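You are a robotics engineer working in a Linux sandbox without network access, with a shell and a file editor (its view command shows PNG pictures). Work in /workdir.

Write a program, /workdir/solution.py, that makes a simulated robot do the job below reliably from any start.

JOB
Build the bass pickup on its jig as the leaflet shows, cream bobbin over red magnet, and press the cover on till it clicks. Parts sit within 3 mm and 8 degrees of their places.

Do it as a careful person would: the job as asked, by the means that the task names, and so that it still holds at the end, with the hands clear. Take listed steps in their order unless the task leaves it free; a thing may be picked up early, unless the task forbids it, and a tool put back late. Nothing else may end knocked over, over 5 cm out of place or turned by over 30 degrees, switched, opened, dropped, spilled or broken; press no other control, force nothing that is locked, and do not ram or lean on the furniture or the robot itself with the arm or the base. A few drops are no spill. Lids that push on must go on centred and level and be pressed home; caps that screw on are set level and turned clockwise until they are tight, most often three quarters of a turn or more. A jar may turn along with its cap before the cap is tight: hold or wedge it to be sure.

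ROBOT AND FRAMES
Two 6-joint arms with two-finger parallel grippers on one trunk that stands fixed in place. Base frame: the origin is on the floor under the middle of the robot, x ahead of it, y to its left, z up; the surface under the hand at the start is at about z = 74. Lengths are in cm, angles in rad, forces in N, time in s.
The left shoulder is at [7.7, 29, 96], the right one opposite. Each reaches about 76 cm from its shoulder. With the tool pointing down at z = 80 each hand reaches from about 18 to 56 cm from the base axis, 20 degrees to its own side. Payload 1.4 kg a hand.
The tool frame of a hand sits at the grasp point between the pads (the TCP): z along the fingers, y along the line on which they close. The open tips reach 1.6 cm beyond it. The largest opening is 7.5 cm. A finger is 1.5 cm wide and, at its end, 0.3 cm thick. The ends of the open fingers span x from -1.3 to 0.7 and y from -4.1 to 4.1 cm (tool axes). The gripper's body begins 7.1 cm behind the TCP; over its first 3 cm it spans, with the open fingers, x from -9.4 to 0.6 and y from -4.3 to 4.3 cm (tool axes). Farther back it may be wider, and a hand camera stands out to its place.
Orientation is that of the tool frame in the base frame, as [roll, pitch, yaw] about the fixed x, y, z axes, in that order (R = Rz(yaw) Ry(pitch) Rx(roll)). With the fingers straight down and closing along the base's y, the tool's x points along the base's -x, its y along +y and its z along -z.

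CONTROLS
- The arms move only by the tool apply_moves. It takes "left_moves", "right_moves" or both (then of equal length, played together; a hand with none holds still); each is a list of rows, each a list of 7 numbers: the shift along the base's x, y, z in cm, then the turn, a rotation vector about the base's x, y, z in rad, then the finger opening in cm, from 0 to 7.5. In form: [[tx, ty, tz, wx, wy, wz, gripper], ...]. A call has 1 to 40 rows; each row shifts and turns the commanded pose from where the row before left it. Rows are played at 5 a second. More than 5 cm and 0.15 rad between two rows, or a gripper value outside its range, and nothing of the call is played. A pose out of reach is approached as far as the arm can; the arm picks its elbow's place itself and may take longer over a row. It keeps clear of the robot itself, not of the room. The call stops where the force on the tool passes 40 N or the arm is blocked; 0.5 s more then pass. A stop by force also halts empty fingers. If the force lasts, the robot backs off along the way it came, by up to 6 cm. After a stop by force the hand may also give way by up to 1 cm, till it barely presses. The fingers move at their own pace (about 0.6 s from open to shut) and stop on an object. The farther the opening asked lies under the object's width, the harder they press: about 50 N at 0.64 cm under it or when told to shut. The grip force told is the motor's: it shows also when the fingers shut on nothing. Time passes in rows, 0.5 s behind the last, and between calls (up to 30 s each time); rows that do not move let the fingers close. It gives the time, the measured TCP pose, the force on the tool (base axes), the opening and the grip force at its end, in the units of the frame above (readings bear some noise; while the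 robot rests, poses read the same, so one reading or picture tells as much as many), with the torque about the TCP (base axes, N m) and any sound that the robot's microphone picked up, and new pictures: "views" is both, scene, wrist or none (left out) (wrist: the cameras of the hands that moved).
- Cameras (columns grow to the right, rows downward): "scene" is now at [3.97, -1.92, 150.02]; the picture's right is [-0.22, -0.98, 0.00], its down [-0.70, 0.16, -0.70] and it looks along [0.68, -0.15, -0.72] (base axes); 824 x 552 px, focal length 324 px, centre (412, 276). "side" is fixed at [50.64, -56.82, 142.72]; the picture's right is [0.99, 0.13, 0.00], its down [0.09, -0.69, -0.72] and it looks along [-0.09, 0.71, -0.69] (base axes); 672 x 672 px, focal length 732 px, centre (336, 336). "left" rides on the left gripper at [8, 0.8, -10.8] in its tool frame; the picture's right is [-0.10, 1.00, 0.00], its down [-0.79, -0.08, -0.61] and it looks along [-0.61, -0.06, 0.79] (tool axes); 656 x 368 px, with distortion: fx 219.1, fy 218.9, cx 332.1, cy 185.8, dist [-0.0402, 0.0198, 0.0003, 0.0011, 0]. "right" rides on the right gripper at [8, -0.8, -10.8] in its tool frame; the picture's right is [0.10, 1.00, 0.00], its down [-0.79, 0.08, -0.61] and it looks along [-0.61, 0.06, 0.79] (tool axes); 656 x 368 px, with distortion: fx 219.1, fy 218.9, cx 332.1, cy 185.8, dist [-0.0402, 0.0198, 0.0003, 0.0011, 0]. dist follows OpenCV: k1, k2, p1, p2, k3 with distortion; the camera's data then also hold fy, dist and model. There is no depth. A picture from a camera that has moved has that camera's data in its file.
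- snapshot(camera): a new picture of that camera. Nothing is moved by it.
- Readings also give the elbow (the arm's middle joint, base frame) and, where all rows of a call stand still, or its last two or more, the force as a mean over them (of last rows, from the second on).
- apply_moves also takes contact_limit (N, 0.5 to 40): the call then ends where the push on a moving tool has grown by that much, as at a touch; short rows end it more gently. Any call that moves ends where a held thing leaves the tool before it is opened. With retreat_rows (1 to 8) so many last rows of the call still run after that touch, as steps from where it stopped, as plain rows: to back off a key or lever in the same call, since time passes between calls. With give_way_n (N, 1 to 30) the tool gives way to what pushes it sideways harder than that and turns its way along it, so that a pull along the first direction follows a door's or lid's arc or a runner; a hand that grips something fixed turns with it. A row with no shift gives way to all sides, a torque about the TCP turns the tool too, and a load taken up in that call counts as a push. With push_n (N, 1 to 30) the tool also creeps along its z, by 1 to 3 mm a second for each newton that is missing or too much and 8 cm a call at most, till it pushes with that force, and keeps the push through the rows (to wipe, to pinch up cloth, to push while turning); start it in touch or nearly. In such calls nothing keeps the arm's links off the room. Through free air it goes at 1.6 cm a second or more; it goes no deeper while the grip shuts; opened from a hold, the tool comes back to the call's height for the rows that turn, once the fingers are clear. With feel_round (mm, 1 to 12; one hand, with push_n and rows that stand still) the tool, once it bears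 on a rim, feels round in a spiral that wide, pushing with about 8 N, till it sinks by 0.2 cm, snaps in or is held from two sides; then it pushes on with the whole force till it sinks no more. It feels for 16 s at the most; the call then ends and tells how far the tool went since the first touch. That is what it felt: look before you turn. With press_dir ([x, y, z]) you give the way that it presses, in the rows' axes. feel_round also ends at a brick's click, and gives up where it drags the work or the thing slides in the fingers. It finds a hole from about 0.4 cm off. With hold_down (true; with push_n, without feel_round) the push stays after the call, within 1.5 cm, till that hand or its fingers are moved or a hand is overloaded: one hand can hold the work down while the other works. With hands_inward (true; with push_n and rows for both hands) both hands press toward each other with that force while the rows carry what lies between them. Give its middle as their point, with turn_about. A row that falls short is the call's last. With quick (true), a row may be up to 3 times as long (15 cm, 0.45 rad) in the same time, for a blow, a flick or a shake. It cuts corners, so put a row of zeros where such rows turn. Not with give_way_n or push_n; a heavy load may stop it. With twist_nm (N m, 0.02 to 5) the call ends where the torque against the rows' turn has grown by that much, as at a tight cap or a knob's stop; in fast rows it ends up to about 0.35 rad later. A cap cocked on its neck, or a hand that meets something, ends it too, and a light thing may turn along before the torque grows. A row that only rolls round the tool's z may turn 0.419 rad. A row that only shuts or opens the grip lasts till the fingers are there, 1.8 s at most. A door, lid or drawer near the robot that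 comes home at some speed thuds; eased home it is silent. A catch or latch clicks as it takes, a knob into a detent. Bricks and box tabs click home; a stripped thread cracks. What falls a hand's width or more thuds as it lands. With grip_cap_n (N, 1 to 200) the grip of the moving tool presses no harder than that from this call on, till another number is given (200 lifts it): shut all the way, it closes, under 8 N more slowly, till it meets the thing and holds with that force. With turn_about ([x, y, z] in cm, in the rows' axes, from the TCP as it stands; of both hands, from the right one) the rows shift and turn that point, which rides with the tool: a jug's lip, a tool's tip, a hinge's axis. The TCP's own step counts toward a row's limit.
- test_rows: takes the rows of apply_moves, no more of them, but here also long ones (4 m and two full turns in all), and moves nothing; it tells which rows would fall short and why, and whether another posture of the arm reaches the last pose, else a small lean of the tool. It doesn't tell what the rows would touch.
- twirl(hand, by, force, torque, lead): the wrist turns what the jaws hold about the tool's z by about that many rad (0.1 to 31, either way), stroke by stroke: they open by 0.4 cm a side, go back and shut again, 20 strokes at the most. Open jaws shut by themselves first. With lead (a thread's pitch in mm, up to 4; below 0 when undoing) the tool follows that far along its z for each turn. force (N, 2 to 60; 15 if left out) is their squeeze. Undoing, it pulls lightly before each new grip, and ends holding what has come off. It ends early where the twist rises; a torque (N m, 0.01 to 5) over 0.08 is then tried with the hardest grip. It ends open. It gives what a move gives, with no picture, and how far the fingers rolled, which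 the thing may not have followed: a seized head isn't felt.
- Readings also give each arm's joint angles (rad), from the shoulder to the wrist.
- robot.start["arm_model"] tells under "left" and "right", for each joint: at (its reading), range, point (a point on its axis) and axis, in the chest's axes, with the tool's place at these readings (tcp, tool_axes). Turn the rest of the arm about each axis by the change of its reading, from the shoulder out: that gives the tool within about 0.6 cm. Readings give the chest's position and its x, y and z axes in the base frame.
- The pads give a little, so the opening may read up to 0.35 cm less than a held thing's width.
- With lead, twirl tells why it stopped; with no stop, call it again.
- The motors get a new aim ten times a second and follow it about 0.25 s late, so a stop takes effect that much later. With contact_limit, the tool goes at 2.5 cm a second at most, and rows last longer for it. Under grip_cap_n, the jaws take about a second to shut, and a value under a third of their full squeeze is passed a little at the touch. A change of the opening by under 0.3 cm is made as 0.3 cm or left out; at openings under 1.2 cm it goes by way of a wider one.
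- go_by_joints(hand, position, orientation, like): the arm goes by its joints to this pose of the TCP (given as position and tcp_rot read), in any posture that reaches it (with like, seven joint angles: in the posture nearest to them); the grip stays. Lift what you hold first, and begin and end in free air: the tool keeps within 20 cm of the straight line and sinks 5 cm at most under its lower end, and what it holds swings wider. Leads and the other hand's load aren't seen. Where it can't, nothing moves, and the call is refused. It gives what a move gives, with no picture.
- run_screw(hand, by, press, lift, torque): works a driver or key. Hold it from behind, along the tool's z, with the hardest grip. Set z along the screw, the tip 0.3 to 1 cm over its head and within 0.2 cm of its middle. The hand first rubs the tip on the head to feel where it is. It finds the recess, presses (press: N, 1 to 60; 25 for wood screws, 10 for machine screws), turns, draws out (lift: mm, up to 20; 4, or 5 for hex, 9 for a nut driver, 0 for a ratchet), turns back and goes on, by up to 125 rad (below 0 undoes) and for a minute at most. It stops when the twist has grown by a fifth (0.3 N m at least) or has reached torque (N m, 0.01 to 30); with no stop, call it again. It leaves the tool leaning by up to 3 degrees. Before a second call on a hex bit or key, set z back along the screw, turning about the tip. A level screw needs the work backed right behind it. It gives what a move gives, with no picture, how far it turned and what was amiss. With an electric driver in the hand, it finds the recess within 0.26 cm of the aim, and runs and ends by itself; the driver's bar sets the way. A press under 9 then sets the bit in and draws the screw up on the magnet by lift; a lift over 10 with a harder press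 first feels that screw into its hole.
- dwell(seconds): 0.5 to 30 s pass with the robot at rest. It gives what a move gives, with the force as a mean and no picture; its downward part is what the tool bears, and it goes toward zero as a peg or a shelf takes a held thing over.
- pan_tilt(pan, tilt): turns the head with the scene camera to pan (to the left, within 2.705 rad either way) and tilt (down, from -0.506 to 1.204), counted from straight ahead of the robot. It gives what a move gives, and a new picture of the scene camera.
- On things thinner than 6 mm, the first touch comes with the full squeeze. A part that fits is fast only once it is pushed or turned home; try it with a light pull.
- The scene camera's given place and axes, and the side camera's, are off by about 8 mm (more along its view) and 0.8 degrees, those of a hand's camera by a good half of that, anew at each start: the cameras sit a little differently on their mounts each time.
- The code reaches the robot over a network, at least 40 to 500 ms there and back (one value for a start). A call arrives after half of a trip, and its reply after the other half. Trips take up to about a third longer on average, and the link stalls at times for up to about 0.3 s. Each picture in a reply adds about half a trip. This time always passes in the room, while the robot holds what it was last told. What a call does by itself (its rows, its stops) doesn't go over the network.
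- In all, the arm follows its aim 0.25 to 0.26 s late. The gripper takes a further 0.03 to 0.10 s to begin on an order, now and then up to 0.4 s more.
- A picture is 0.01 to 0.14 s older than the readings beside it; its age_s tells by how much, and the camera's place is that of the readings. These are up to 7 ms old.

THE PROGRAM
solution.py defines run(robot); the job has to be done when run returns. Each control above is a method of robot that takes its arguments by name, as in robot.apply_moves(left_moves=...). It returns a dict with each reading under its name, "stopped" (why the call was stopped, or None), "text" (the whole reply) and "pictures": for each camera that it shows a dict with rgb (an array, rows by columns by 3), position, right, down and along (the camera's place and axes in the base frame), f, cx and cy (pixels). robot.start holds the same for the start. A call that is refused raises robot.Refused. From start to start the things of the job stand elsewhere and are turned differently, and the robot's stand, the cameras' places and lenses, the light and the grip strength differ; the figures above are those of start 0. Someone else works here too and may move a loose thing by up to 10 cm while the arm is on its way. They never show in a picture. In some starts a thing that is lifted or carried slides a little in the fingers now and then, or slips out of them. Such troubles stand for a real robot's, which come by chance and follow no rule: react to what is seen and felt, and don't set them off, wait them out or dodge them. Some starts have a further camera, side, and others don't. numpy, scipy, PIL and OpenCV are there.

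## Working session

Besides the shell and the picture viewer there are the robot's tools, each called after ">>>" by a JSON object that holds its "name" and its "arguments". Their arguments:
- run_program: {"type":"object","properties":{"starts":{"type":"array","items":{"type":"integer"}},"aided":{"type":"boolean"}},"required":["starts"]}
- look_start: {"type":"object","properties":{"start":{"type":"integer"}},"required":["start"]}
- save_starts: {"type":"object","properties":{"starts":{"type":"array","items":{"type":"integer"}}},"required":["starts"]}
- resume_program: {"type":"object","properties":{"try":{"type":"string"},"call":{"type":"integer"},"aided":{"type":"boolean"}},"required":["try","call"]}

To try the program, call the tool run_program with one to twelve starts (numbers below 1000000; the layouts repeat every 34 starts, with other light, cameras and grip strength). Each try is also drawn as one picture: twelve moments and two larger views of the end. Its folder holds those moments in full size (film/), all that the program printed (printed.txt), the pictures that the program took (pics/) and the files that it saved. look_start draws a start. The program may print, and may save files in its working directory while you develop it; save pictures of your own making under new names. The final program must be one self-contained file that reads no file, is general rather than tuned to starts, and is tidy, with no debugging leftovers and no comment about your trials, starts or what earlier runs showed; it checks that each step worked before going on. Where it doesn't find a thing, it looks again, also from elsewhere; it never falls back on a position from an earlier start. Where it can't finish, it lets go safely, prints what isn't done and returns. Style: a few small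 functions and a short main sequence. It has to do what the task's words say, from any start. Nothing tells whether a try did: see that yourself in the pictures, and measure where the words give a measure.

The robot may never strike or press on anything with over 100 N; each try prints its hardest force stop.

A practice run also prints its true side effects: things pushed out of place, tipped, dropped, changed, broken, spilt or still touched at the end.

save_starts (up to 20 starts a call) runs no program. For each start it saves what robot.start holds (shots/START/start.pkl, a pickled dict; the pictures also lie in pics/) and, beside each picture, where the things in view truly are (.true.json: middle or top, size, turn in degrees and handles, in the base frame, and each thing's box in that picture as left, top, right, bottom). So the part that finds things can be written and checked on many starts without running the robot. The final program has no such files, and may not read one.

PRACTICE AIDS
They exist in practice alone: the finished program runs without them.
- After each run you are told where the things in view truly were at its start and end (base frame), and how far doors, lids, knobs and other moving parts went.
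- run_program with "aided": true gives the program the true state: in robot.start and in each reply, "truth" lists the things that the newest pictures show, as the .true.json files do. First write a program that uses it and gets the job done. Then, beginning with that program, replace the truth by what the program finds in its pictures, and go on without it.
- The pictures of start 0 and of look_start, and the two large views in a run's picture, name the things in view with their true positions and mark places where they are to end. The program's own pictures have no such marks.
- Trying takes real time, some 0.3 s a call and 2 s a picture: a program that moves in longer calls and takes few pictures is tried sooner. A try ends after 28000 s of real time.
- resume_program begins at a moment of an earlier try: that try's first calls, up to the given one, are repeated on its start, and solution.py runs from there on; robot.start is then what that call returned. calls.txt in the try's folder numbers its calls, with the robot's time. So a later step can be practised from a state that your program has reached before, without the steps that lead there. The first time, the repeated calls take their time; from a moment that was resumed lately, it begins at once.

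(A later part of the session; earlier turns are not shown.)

View /workdir/m0.png

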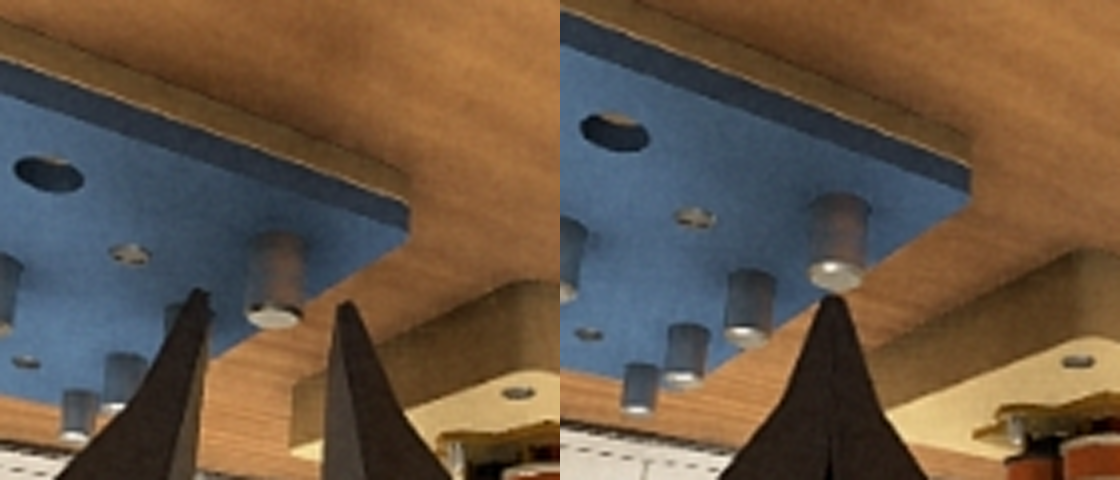

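>>> {"name": "run_program", "arguments": {"starts": [423,424,425,426,427,428,429,430,431,432,433]}}

```text
start 423: the program ran to its end; ended at 1059 s after 414 calls; force stops 0; side effects: none; picture: runs/053_start423/film.png
truly, at the start (base frame, cm): brass base plate middle [44.0, 14.2, 76.0], turned -90.0 degrees; red bar magnet middle [50.4, 18.0, 75.0], turned -98.0 degrees; cream bobbin middle [45.3, 1.1, 74.6], turned -95.0 degrees; blue bar magnet middle [55.1, 14.2, 75.2], turned -90.0 degrees; black bobbin middle [35.0, 1.4, 74.6], turned -58.0 degrees; pole piece middle [48.6, -14.1, 75.5], turned -90.0 degrees; pole piece middle [48.6, -17.9, 75.5], turned -90.0 degrees; pole piece middle [52.2, -14.1, 75.5], turned -90.0 degrees; pole piece middle [52.2, -17.9, 75.5], turned -90.0 degrees; pole piece middle [55.8, -14.1, 75.5], turned -90.0 degrees; pole piece middle [55.8, -17.9, 75.5], turned -90.0 degrees; pole piece middle [59.4, -14.1, 75.5], turned -90.0 degrees; pole piece middle [59.4, -17.9, 75.5], turned -90.0 degrees; bass pickup cover middle [64.5, 5.4, 75.0], turned -76.0 degrees; thumb nut middle [42.1, 27.9, 89.7], turned -90.0 degrees; rectifier valve middle [42.1, 32.0, 82.6], turned -90.0 degrees
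truly, at the end (base frame, cm): brass base plate middle [53.5, -1.0, 76.8], turned -90.0 degrees; red bar magnet middle [52.4, -1.1, 76.5], turned 90.0 degrees; cream bobbin middle [52.3, -1.0, 77.4], turned -90.0 degrees; blue bar magnet middle [54.6, -0.9, 76.5], turned -90.0 degrees; black bobbin middle [54.5, -1.0, 77.4], turned -90.0 degrees; pole piece middle [54.5, 0.0, 77.7], turned -90.0 degrees; pole piece middle [54.5, 1.9, 77.7], turned -91.0 degrees; pole piece middle [54.5, -3.9, 77.7], turned -91.0 degrees; pole piece middle [54.5, -2.0, 77.7], turned -91.0 degrees; pole piece middle [52.3, 0.0, 77.7], turned -90.0 degrees; pole piece middle [52.3, 1.9, 77.7], turned -90.0 degrees; pole piece middle [52.3, -3.9, 77.7], turned -90.0 degrees; pole piece middle [52.3, -2.0, 77.7], turned -90.0 degrees; bass pickup cover middle [53.5, -1.0, 77.3], turned -90.0 degrees; thumb nut middle [42.1, 27.9, 89.7], turned -90.0 degrees; valve cage middle [42.1, 38.0, 86.0], turned -90.0 degrees
truly, parts that move: amplifier tone knob turns from -135 (shut) to 135 (open) degrees: -135 at the start, -135 to -135 on the way, -135 at the end
red magnet: it is not in the hand; trying again
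The pickup is built and its cover has clicked.

start 424: the program ran to its end; ended at 1217 s after 444 calls; force stops 0; side effects: none; picture: runs/053_start424/film.png
truly, at the start (base frame, cm): brass base plate middle [44.0, 14.2, 76.0], turned -90.0 degrees; red bar magnet middle [50.9, 14.2, 75.2], turned -90.0 degrees; cream bobbin middle [43.4, 2.0, 74.6], turned -68.0 degrees; blue bar magnet middle [55.8, 15.2, 75.1], turned -74.0 degrees; black bobbin middle [39.9, -10.0, 74.6], turned -69.0 degrees; pole piece middle [48.6, -14.1, 75.5], turned -95.0 degrees; pole piece middle [48.6, -17.9, 75.5], turned -90.0 degrees; pole piece middle [52.2, -14.1, 75.5], turned -90.0 degrees; pole piece middle [52.2, -17.9, 75.5], turned -90.0 degrees; pole piece middle [55.8, -14.1, 75.5], turned -90.0 degrees; pole piece middle [55.8, -17.9, 75.5], turned -90.0 degrees; pole piece middle [59.4, -14.1, 75.5], turned -90.0 degrees; pole piece middle [59.4, -17.9, 75.5], turned -90.0 degrees; bass pickup cover middle [61.6, 12.7, 75.0], turned -89.0 degrees; thumb nut middle [42.1, 48.1, 89.7], turned -90.0 degrees; valve cage middle [42.1, 38.0, 86.0], turned -90.0 degrees
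truly, at the end (base frame, cm): brass base plate middle [53.5, -1.0, 76.8], turned -90.0 degrees; red bar magnet middle [52.4, -1.0, 76.5], turned 90.0 degrees; cream bobbin middle [52.3, -1.0, 77.4], turned -90.0 degrees; blue bar magnet middle [54.6, -1.1, 76.5], turned -90.0 degrees; black bobbin middle [54.5, -1.0, 77.4], turned -90.0 degrees; pole piece middle [54.6, -0.1, 77.7], turned -95.0 degrees; pole piece middle [54.5, 1.9, 77.7], turned -90.0 degrees; pole piece middle [54.6, -4.0, 77.7], turned -90.0 degrees; pole piece middle [54.5, -2.0, 77.7], turned -90.0 degrees; pole piece middle [52.3, -0.1, 77.7], turned -90.0 degrees; pole piece middle [52.3, 1.9, 77.7], turned -93.0 degrees; pole piece middle [52.4, -4.0, 77.7], turned -90.0 degrees; pole piece middle [52.3, -2.0, 77.7], turned -90.0 degrees; bass pickup cover middle [53.5, -1.0, 77.3], turned -90.0 degrees; thumb nut middle [42.1, 27.9, 89.7], turned -90.0 degrees; valve cage middle [42.1, 38.0, 86.0], turned -90.0 degrees
truly, parts that move: amplifier tone knob turns from -135 (shut) to 135 (open) degrees: -135 at the start, -135 to -135 on the way, -135 at the end
The pickup is built and its cover has clicked.

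start 425: the program ran to its end; ended at 1212 s after 407 calls; force stops 0; side effects: none; picture: runs/053_start425/film.png
truly, at the start (base frame, cm): brass base plate middle [44.0, 14.2, 76.0], turned -90.0 degrees; red bar magnet middle [49.2, 13.5, 74.3], turned -85.0 degrees; cream bobbin middle [39.3, 1.5, 74.6], turned -109.0 degrees; blue bar magnet middle [54.4, 13.7, 75.2], turned -94.0 degrees; black bobbin middle [43.4, -11.1, 74.6], turned -71.0 degrees; pole piece middle [48.6, -14.1, 75.5], turned -90.0 degrees; pole piece middle [48.6, -17.9, 75.5], turned -90.0 degrees; pole piece middle [52.2, -14.1, 75.5], turned -90.0 degrees; pole piece middle [52.2, -17.9, 75.5], turned -90.0 degrees; pole piece middle [55.8, -14.1, 75.5], turned -90.0 degrees; pole piece middle [55.8, -17.9, 75.5], turned -90.0 degrees; pole piece middle [59.4, -14.1, 75.5], turned -90.0 degrees; pole piece middle [59.4, -17.9, 75.5], turned -90.0 degrees; bass pickup cover middle [61.4, 19.2, 75.0], turned -85.0 degrees; thumb nut middle [42.1, 48.1, 89.7], turned -90.0 degrees; valve cage middle [42.1, 38.0, 86.0], turned -90.0 degrees
truly, at the end (base frame, cm): brass base plate middle [53.5, -1.0, 76.8], turned -90.0 degrees; red bar magnet middle [52.4, -1.1, 76.5], turned 90.0 degrees; cream bobbin middle [52.4, -1.1, 77.4], turned -90.0 degrees; blue bar magnet middle [54.6, -1.2, 76.5], turned -90.0 degrees; black bobbin middle [54.6, -1.1, 77.4], turned -90.0 degrees; pole piece middle [54.6, -0.1, 77.7], turned -90.0 degrees; pole piece middle [54.6, 1.9, 77.7], turned -90.0 degrees; pole piece middle [54.6, -4.0, 77.7], turned -90.0 degrees; pole piece middle [54.6, -2.0, 77.7], turned -90.0 degrees; pole piece middle [52.4, -0.1, 77.7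], turned -89.0 degrees; pole piece middle [52.4, 1.9, 77.7], turned -90.0 degrees; pole piece middle [52.4, -4.0, 77.7], turned -90.0 degrees; pole piece middle [52.4, -2.0, 77.7], turned -90.0 degrees; bass pickup cover middle [53.5, -1.0, 77.3], turned -90.0 degrees; thumb nut middle [42.1, 27.9, 89.7], turned -90.0 degrees; valve cage middle [42.1, 38.0, 86.0], turned -90.0 degrees
truly, parts that move: amplifier tone knob turns from -135 (shut) to 135 (open) degrees: -135 at the start, -135 to -135 on the way, -135 at the end
The pickup is built and its cover has clicked.

start 426: the program ran to its end; ended at 1063 s after 415 calls; force stops 0; side effects: none; picture: runs/053_start426/film.png
truly, at the start (base frame, cm): brass base plate middle [44.0, 14.2, 76.0], turned -90.0 degrees; red bar magnet middle [50.2, 14.3, 75.2], turned -93.0 degrees; cream bobbin middle [38.4, 2.0, 74.6], turned -58.0 degrees; blue bar magnet middle [56.8, 15.8, 74.3], turned -90.0 degrees; black bobbin middle [41.0, -8.3, 74.6], turned -89.0 degrees; pole piece middle [48.6, -14.1, 75.5], turned -90.0 degrees; pole piece middle [48.6, -17.9, 75.5], turned -99.0 degrees; pole piece middle [52.2, -14.1, 75.5], turned -90.0 degrees; pole piece middle [52.2, -17.9, 75.5], turned -90.0 degrees; pole piece middle [55.8, -14.1, 75.5], turned -90.0 degrees; pole piece middle [55.8, -17.9, 75.5], turned -90.0 degrees; pole piece middle [59.4, -14.1, 75.5], turned -90.0 degrees; pole piece middle [59.4, -17.9, 75.5], turned -90.0 degrees; bass pickup cover middle [63.2, 12.6, 75.0], turned -76.0 degrees; thumb nut middle [42.1, 27.9, 89.7], turned -90.0 degrees; rectifier valve middle [42.1, 32.0, 82.6], turned -90.0 degrees
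truly, at the end (base frame, cm): brass base plate middle [53.5, -1.0, 76.8], turned -90.0 degrees; red bar magnet middle [52.4, -1.0, 76.5], turned 90.0 degrees; cream bobbin middle [52.3, -1.0, 77.4], turned -90.0 degrees; blue bar magnet middle [54.6, -0.9, 76.5], turned -91.0 degrees; black bobbin middle [54.5, -1.0, 77.4], turned -90.0 degrees; pole piece middle [54.5, -0.1, 77.7], turned -90.0 degrees; pole piece middle [54.6, 1.9, 77.7], turned -99.0 degrees; pole piece middle [54.5, -4.0, 77.7], turned -90.0 degrees; pole piece middle [54.6, -2.0, 77.7], turned -91.0 degrees; pole piece middle [52.3, -0.1, 77.7], turned -91.0 degrees; pole piece middle [52.4, 1.9, 77.7], turned -91.0 degrees; pole piece middle [52.3, -4.0, 77.7], turned -91.0 degrees; pole piece middle [52.3, -2.0, 77.7], turned -91.0 degrees; bass pickup cover middle [53.5, -1.0, 77.3], turned -90.0 degrees; thumb nut middle [42.1, 27.9, 89.7], turned -90.0 degrees; valve cage middle [42.1, 38.0, 86.0], turned -90.0 degrees
The pickup is built and its cover has clicked.

start 427: the program ran to its end; ended at 1248 s after 446 calls; force stops 0; side effects: none; picture: runs/053_start427/film.png
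truly, at the start (base frame, cm): brass base plate middle [44.0, 14.2, 76.0], turned -90.0 degrees; red bar magnet middle [50.3, 14.6, 75.2], turned -100.0 degrees; cream bobbin middle [41.3, 0.9, 74.6], turned -80.0 degrees; blue bar magnet middle [54.7, 14.0, 75.2], turned -95.0 degrees; black bobbin middle [44.3, -12.0, 74.6], turned -97.0 degrees; pole piece middle [48.6, -14.1, 75.5], turned -90.0 degrees; pole piece middle [48.6, -17.9, 75.5], turned -90.0 degrees; pole piece middle [52.2, -14.1, 75.5], turned -90.0 degrees; pole piece middle [52.2, -17.9, 75.5], turned -90.0 degrees; pole piece middle [55.8, -14.1, 75.5], turned -90.0 degrees; pole piece middle [55.8, -17.9, 75.5], turned -90.0 degrees; pole piece middle [59.4, -14.1, 75.5], turned -90.0 degrees; pole piece middle [59.4, -17.9, 75.5], turned -90.0 degrees; bass pickup cover middle [64.1, 17.5, 75.0], turned -94.0 degrees; thumb nut middle [42.1, 27.9, 89.7], turned -90.0 degrees; rectifier valve middle [42.1, 32.0, 82.6], turned -90.0 degrees
truly, at the end (base frame, cm): brass base plate middle [53.5, -1.0, 76.8], turned -90.0 degrees; red bar magnet middle [52.4, -1.1, 76.5], turned 90.0 degrees; cream bobbin middle [52.4, -0.9, 77.4], turned -90.0 degrees; blue bar magnet middle [54.6, -1.0, 76.5], turned -90.0 degrees; black bobbin middle [54.5, -1.0, 77.4], turned -90.0 degrees; pole piece middle [54.6, 0.0, 77.7], turned -90.0 degrees; pole piece middle [54.6, 2.0, 77.7], turned -90.0 degrees; pole piece middle [54.6, -3.9, 77.7], turned -91.0 degrees; pole piece middle [54.6, -1.9, 77.7], turned -91.0 degrees; pole piece middle [52.4, 0.0, 77.7], turned -90.0 degrees; pole piece middle [52.4, 2.0, 77.7], turned -90.0 degrees; pole piece middle [52.4, -3.9, 77.7], turned -91.0 degrees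; pole piece middle [52.4, -2.0, 77.7], turned -90.0 degrees; bass pickup cover middle [53.5, -1.0, 77.3], turned -90.0 degrees; thumb nut middle [42.1, 27.9, 89.7], turned -90.0 degrees; valve cage middle [42.1, 38.0, 86.0], turned -90.0 degrees
truly, parts that move: amplifier tone knob turns from -135 (shut) to 135 (open) degrees: -135 at the start, -135 to -135 on the way, -135 at the end
The pickup is built and its cover has clicked.

start 428: the program ran to its end; ended at 1014 s after 401 calls; force stops 0; side effects: none; picture: runs/053_start428/film.png
truly, at the start (base frame, cm): brass base plate middle [44.0, 14.2, 76.0], turned -90.0 degrees; red bar magnet middle [48.4, 14.1, 74.3], turned -93.0 degrees; cream bobbin middle [41.6, -0.4, 74.6], turned -71.0 degrees; blue bar magnet middle [55.0, 14.5, 75.2], turned -88.0 degrees; black bobbin middle [41.9, -17.1, 74.6], turned -58.0 degrees; pole piece middle [48.6, -14.1, 75.5], turned -90.0 degrees; pole piece middle [48.6, -17.9, 75.5], turned -90.0 degrees; pole piece middle [52.2, -14.1, 75.5], turned -90.0 degrees; pole piece middle [52.2, -17.9, 75.5], turned -90.0 degrees; pole piece middle [55.8, -14.1, 75.5], turned -90.0 degrees; pole piece middle [55.8, -17.9, 75.5], turned -90.0 degrees; pole piece middle [59.4, -14.1, 75.5], turned -90.0 degrees; pole piece middle [59.4, -17.9, 75.5], turned -90.0 degrees; bass pickup cover middle [61.2, 19.2, 75.0], turned -83.0 degrees; thumb nut middle [42.1, 27.9, 89.7], turned -90.0 degrees; flannel middle [35.5, -53.4, 76.0], its own corners [[32.0, -41.4, 74.2], [35.3, -52.5, 74.1], [46.6, -61.9, 75.8], [30.9, -51.8, 74.2]], 24% lying open
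truly, at the end (base frame, cm): brass base plate middle [53.5, -1.0, 76.8], turned -90.0 degrees; red bar magnet middle [52.4, -1.0, 76.5], turned 90.0 degrees; cream bobbin middle [52.4, -1.0, 77.4], turned -90.0 degrees; blue bar magnet middle [54.7, -1.0, 76.5], turned -90.0 degrees; black bobbin middle [54.7, -1.0, 77.4], turned -90.0 degrees; pole piece middle [54.7, -0.1, 77.7], turned -90.0 degrees; pole piece middle [54.7, 1.9, 77.7], turned -94.0 degrees; pole piece middle [54.7, -3.9, 77.7], turned -90.0 degrees; pole piece middle [54.7, -2.0, 77.7], turned -91.0 degrees; pole piece middle [52.4, 0.0, 77.7], turned -90.0 degrees; pole piece middle [52.4, 1.9, 77.7], turned -90.0 degrees; pole piece middle [52.4, -3.9, 77.7], turned -91.0 degrees; pole piece middle [52.4, -2.0, 77.7], turned -91.0 degrees; bass pickup cover middle [53.5, -1.0, 77.3], turned -90.0 degrees; thumb nut middle [42.1, 27.9, 89.7], turned -90.0 degrees; valve cage middle [42.1, 38.0, 86.0], turned -90.0 degrees
The pickup is built and its cover has clicked.

start 429: the program ran to its end; ended at 958 s after 399 calls; force stops 0; side effects: none; picture: runs/053_start429/film.png
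truly, at the start (base frame, cm): brass base plate middle [44.0, 14.2, 76.0], turned -90.0 degrees; red bar magnet middle [49.3, 14.5, 74.3], turned -90.0 degrees; cream bobbin middle [44.5, 1.3, 74.6], turned -77.0 degrees; blue bar magnet middle [55.1, 14.2, 75.2], turned -90.0 degrees; black bobbin middle [34.5, -3.7, 74.6], turned -107.0 degrees; pole piece middle [48.6, -14.1, 75.5], turned -90.0 degrees; pole piece middle [48.6, -17.9, 75.5], turned -90.0 degrees; pole piece middle [52.2, -14.1, 75.5], turned -90.0 degrees; pole piece middle [52.2, -17.9, 75.5], turned -90.0 degrees; pole piece middle [55.8, -14.1, 75.5], turned -90.0 degrees; pole piece middle [55.8, -17.9, 75.5], turned -90.0 degrees; pole piece middle [59.4, -14.1, 75.5], turned -81.0 degrees; pole piece middle [59.4, -17.9, 75.5], turned -90.0 degrees; bass pickup cover middle [61.8, 17.6, 75.0], turned -91.0 degrees; thumb nut middle [42.1, 48.1, 89.7], turned -90.0 degrees; valve cage middle [42.1, 38.0, 86.0], turned -90.0 degrees
truly, at the end (base frame, cm): brass base plate middle [53.5, -1.0, 76.8], turned -90.0 degrees; red bar magnet middle [52.4, -1.1, 76.5], turned 90.0 degrees; cream bobbin middle [52.4, -1.0, 77.4], turned -91.0 degrees; blue bar magnet middle [54.7, -1.2, 76.5], turned -90.0 degrees; black bobbin middle [54.6, -1.1, 77.4], turned -90.0 degrees; pole piece middle [54.7, -0.1, 77.7], turned -91.0 degrees; pole piece middle [54.7, 1.8, 77.7], turned -94.0 degrees; pole piece middle [54.6, -4.0, 77.7], turned -91.0 degrees; pole piece middle [54.6, -2.1, 77.7], turned -90.0 degrees; pole piece middle [52.4, -0.1, 77.7], turned -90.0 degrees; pole piece middle [52.4, 1.9, 77.7], turned -91.0 degrees; pole piece middle [52.3, -4.0, 77.7], turned -79.0 degrees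; pole piece middle [52.4, -2.0, 77.7], turned -90.0 degrees; bass pickup cover middle [53.5, -1.0, 77.3], turned -91.0 degrees; thumb nut middle [42.1, 27.9, 89.7], turned -90.0 degrees; valve cage middle [42.1, 38.0, 86.0], turned -90.0 degrees
truly, parts that move: amplifier tone knob turns from -135 (shut) to 135 (open) degrees: -135 at the start, -135 to -135 on the way, -135 at the end
red magnet: it is not where it was seen; trying again
The pickup is built and its cover has clicked.

start 430: the program ran to its end; ended at 1049 s after 436 calls; force stops 0; side effects: none; picture: runs/053_start430/film.png
truly, at the start (base frame, cm): brass base plate middle [44.0, 14.2, 76.0], turned -90.0 degrees; red bar magnet middle [42.4, 2.2, 74.3], turned -97.0 degrees; cream bobbin middle [37.8, -0.7, 74.6], turned -104.0 degrees; blue bar magnet middle [54.8, 13.9, 75.2], turned -92.0 degrees; black bobbin middle [42.8, -16.3, 74.6], turned -84.0 degrees; pole piece middle [48.6, -14.1, 75.5], turned -90.0 degrees; pole piece middle [48.6, -17.9, 75.5], turned -90.0 degrees; pole piece middle [52.2, -14.1, 75.5], turned -90.0 degrees; pole piece middle [52.2, -17.9, 75.5], turned -90.0 degrees; pole piece middle [55.8, -14.1, 75.5], turned -90.0 degrees; pole piece middle [55.8, -17.9, 75.5], turned -90.0 degrees; pole piece middle [59.4, -14.1, 75.5], turned -90.0 degrees; pole piece middle [59.4, -17.9, 75.5], turned -90.0 degrees; bass pickup cover middle [60.8, 19.2, 75.0], turned -101.0 degrees; thumb nut middle [42.1, 27.9, 89.7], turned -90.0 degrees; rectifier valve middle [42.1, 32.0, 82.6], turned -90.0 degrees
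truly, at the end (base frame, cm): brass base plate middle [53.5, -1.0, 76.8], turned -90.0 degrees; red bar magnet middle [52.4, -1.1, 76.5], turned -90.0 degrees; cream bobbin middle [52.4, -1.0, 77.4], turned -90.0 degrees; blue bar magnet middle [54.6, -0.9, 76.5], turned -90.0 degrees; black bobbin middle [54.5, -1.0, 77.4], turned -90.0 degrees; pole piece middle [54.5, -0.1, 77.7], turned -91.0 degrees; pole piece middle [54.5, 1.9, 77.7], turned -91.0 degrees; pole piece middle [54.6, -4.0, 77.7], turned -90.0 degrees; pole piece middle [54.6, -2.0, 77.7], turned -91.0 degrees; pole piece middle [52.4, 0.0, 77.7], turned -92.0 degrees; pole piece middle [52.4, 1.9, 77.7], turned -90.0 degrees; pole piece middle [52.4, -4.0, 77.7], turned -90.0 degrees; pole piece middle [52.4, -2.0, 77.7], turned -90.0 degrees; bass pickup cover middle [53.5, -1.0, 77.3], turned -90.0 degrees; thumb nut middle [42.1, 27.9, 89.7], turned -90.0 degrees; valve cage middle [42.1, 38.0, 86.0], turned -90.0 degrees
truly, parts that move: amplifier tone knob turns from -135 (shut) to 135 (open) degrees: -135 at the start, -135 to -135 on the way, -135 at the end
The pickup is built and its cover has clicked.

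start 431: the program ran to its end; ended at 1119 s after 442 calls; force stops 0; side effects: none; picture: runs/053_start431/film.png
truly, at the start (base frame, cm): brass base plate middle [44.0, 14.2, 76.0], turned -90.0 degrees; red bar magnet middle [48.7, 13.8, 74.3], turned -90.0 degrees; cream bobbin middle [42.2, 0.3, 74.6], turned -89.0 degrees; blue bar magnet middle [57.2, 16.1, 74.3], turned -88.0 degrees; black bobbin middle [43.1, -18.1, 74.6], turned -94.0 degrees; pole piece middle [48.6, -14.1, 75.5], turned -90.0 degrees; pole piece middle [48.6, -17.9, 75.5], turned -90.0 degrees; pole piece middle [52.2, -14.1, 75.5], turned -90.0 degrees; pole piece middle [52.2, -17.9, 75.5], turned -90.0 degrees; pole piece middle [55.8, -14.1, 75.5], turned -90.0 degrees; pole piece middle [55.8, -17.9, 75.5], turned -90.0 degrees; pole piece middle [59.4, -14.1, 75.5], turned -90.0 degrees; pole piece middle [59.4, -17.9, 75.5], turned -90.0 degrees; bass pickup cover middle [62.8, 3.3, 75.0], turned -81.0 degrees; thumb nut middle [42.1, 27.9, 89.7], turned -90.0 degrees; flannel middle [35.5, -53.4, 76.0], its own corners [[31.9, -41.4, 74.2], [35.3, -52.5, 74.1], [46.6, -61.9, 75.8], [30.9, -51.9, 74.2]], 24% lying open
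truly, at the end (base frame, cm): brass base plate middle [53.5, -1.0, 76.8], turned -90.0 degrees; red bar magnet middle [52.4, -1.0, 76.5], turned 90.0 degrees; cream bobbin middle [52.4, -1.0, 77.4], turned -90.0 degrees; blue bar magnet middle [54.6, -0.9, 76.5], turned -90.0 degrees; black bobbin middle [54.6, -1.0, 77.4], turned -90.0 degrees; pole piece middle [54.6, 0.0, 77.7], turned -90.0 degrees; pole piece middle [54.6, 2.0, 77.7], turned -90.0 degrees; pole piece middle [54.6, -3.9, 77.7], turned -90.0 degrees; pole piece middle [54.6, -2.0, 77.7], turned -90.0 degrees; pole piece middle [52.4, 0.0, 77.7], turned -90.0 degrees; pole piece middle [52.4, 1.9, 77.7], turned -94.0 degrees; pole piece middle [52.4, -3.9, 77.7], turned -90.0 degrees; pole piece middle [52.4, -2.0, 77.7], turned -89.0 degrees; bass pickup cover middle [53.5, -1.0, 77.3], turned -90.0 degrees; thumb nut middle [42.1, 27.9, 89.7], turned -90.0 degrees; valve cage middle [42.1, 38.0, 86.0], turned -90.0 degrees
truly, parts that move: amplifier tone knob turns from -135 (shut) to 135 (open) degrees: -135 at the start, -135 to -135 on the way, -135 at the end
red magnet: it is not in the hand; trying again
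black bobbin: it is not where it was seen; trying again
The pickup is built and its cover has clicked.

start 432: the program ran to its end; ended at 1097 s after 447 calls; force stops 0; side effects: none; picture: runs/053_start432/film.png
truly, at the start (base frame, cm): brass base plate middle [44.0, 14.2, 76.0], turned -90.0 degrees; red bar magnet middle [49.1, 15.8, 74.3], turned -84.0 degrees; cream bobbin middle [40.7, 1.9, 74.6], turned -94.0 degrees; blue bar magnet middle [55.3, 14.5, 75.2], turned -93.0 degrees; black bobbin middle [43.0, -10.8, 74.6], turned -92.0 degrees; pole piece middle [48.6, -14.1, 75.5], turned -90.0 degrees; pole piece middle [48.6, -17.9, 75.5], turned -90.0 degrees; pole piece middle [52.2, -14.1, 75.5], turned -90.0 degrees; pole piece middle [52.2, -17.9, 75.5], turned -90.0 degrees; pole piece middle [55.8, -14.1, 75.5], turned -90.0 degrees; pole piece middle [55.8, -17.9, 75.5], turned -90.0 degrees; pole piece middle [59.4, -14.1, 75.5], turned -90.0 degrees; pole piece middle [59.4, -17.9, 75.5], turned -90.0 degrees; bass pickup cover middle [61.9, 13.7, 75.0], turned -88.0 degrees; thumb nut middle [42.1, 27.9, 89.7], turned -90.0 degrees; flannel middle [35.5, -53.4, 76.0], its own corners [[32.0, -41.4, 74.2], [35.3, -52.5, 74.1], [46.6, -61.9, 75.8], [30.9, -51.8, 74.2]], 24% lying open
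truly, at the end (base frame, cm): brass base plate middle [53.5, -1.0, 76.8], turned -90.0 degrees; red bar magnet middle [52.4, -1.0, 76.5], turned -90.0 degrees; cream bobbin middle [52.4, -1.0, 77.4], turned -90.0 degrees; blue bar magnet middle [54.6, -1.0, 76.5], turned -90.0 degrees; black bobbin middle [54.5, -1.0, 77.4], turned -90.0 degrees; pole piece middle [54.6, 0.0, 77.7], turned -90.0 degrees; pole piece middle [54.5, 1.9, 77.7], turned -91.0 degrees; pole piece middle [54.6, -3.9, 77.7], turned -89.0 degrees; pole piece middle [54.6, -2.0, 77.7], turned -90.0 degrees; pole piece middle [52.4, 0.0, 77.7], turned -90.0 degrees; pole piece middle [52.4, 1.9, 77.7], turned -91.0 degrees; pole piece middle [52.4, -3.9, 77.7], turned -91.0 degrees; pole piece middle [52.4, -2.0, 77.7], turned -90.0 degrees; bass pickup cover middle [53.5, -1.0, 77.3], turned -90.0 degrees; thumb nut middle [42.1, 27.9, 89.7], turned -90.0 degrees; valve cage middle [42.1, 38.0, 86.0], turned -90.0 degrees
truly, parts that move: amplifier tone knob turns from -135 (shut) to 135 (open) degrees: -135 at the start, -135 to -135 on the way, -135 at the end
black bobbin: it is not where it was seen; trying again
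The pickup is built and its cover has clicked.

start 433: the program ran to its end; ended at 1059 s after 418 calls; force stops 0; side effects: none; picture: runs/053_start433/film.png
truly, at the start (base frame, cm): brass base plate middle [44.0, 14.2, 76.0], turned -90.0 degrees; red bar magnet middle [51.0, 13.9, 75.2], turned -88.0 degrees; cream bobbin middle [42.3, 0.2, 74.6], turned -96.0 degrees; blue bar magnet middle [55.1, 14.2, 75.2], turned -90.0 degrees; black bobbin middle [34.9, 0.1, 74.6], turned -120.0 degrees; pole piece middle [48.6, -14.1, 75.5], turned -90.0 degrees; pole piece middle [48.6, -17.9, 75.5], turned -90.0 degrees; pole piece middle [52.2, -14.1, 75.5], turned -90.0 degrees; pole piece middle [52.2, -17.9, 75.5], turned -90.0 degrees; pole piece middle [55.8, -14.1, 75.5], turned -90.0 degrees; pole piece middle [55.8, -17.9, 75.5], turned -90.0 degrees; pole piece middle [59.4, -14.1, 75.5], turned -90.0 degrees; pole piece middle [59.4, -17.9, 75.5], turned -90.0 degrees; bass pickup cover middle [64.9, 8.9, 75.0], turned -117.0 degrees; thumb nut middle [42.1, 27.9, 89.7], turned -90.0 degrees; flannel middle [35.5, -53.4, 76.0], its own corners [[31.9, -41.4, 74.2], [35.3, -52.5, 74.1], [46.6, -61.9, 75.8], [30.9, -51.9, 74.2]], 24% lying open
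truly, at the end (base frame, cm): brass base plate middle [53.5, -1.0, 76.8], turned -90.0 degrees; red bar magnet middle [52.4, -1.1, 76.5], turned -91.0 degrees; cream bobbin middle [52.3, -1.0, 77.4], turned -90.0 degrees; blue bar magnet middle [54.6, -1.1, 76.5], turned -90.0 degrees; black bobbin middle [54.5, -1.0, 77.4], turned -90.0 degrees; pole piece middle [54.6, -0.1, 77.7], turned -91.0 degrees; pole piece middle [54.6, 1.9, 77.7], turned -91.0 degrees; pole piece middle [54.6, -4.0, 77.7], turned -91.0 degrees; pole piece middle [54.6, -2.0, 77.7], turned -91.0 degrees; pole piece middle [52.4, -0.1, 77.7], turned -91.0 degrees; pole piece middle [52.4, 1.9, 77.7], turned -90.0 degrees; pole piece middle [52.3, -4.0, 77.7], turned -89.0 degrees; pole piece middle [52.4, -2.0, 77.7], turned -90.0 degrees; bass pickup cover middle [53.5, -1.0, 77.3], turned -90.0 degrees; thumb nut middle [42.1, 27.9, 89.7], turned -90.0 degrees; valve cage middle [42.1, 38.0, 86.0], turned -90.0 degrees
truly, parts that move: amplifier tone knob turns from -135 (shut) to 135 (open) degrees: -135 at the start, -135 to -135 on the way, -135 at the end
The pickup is built and its cover has clicked.
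```

```bash
cd /workdir && cmp solution.py runs/053_start433/solution.py && cmp solution.py runs/049_start400/solution.py && echo "same file"; grep -nE "open\(|truth|imwrite|pickle|start [0-9]|TODO|debug" solution.py; R="runs/049_*/printed.txt runs/050_*/printed.txt runs/053_*/printed.txt"; echo built $(grep -l "has clicked" $R | wc -l); for p in "left the tool" "not in the hand" "not where it was seen" "does not get where" "passed its limit"; do echo "$p: $(cat $R | grep -c "$p") in $(grep -l "$p" $R | wc -l) tries"; done; grep -lE "left the tool|not in the hand" $R | wc -l
```

```text
same file
built 34
left the tool: 7 in 4 tries
not in the hand: 6 in 5 tries
not where it was seen: 4 in 4 tries
does not get where: 2 in 2 tries
passed its limit: 1 in 1 tries
8
```

View /workdir/runs/053_start433/film.png

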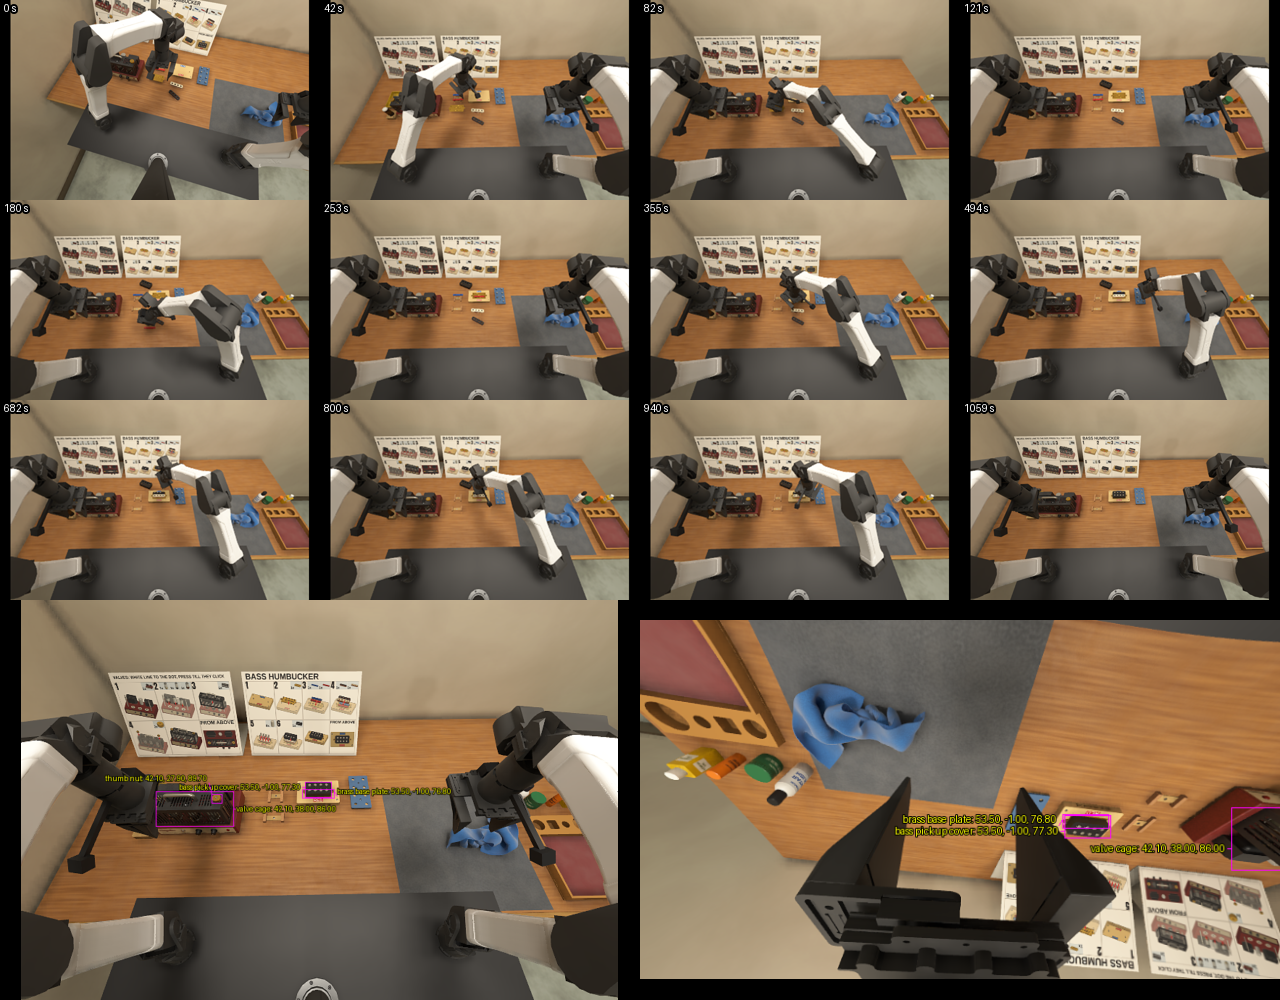

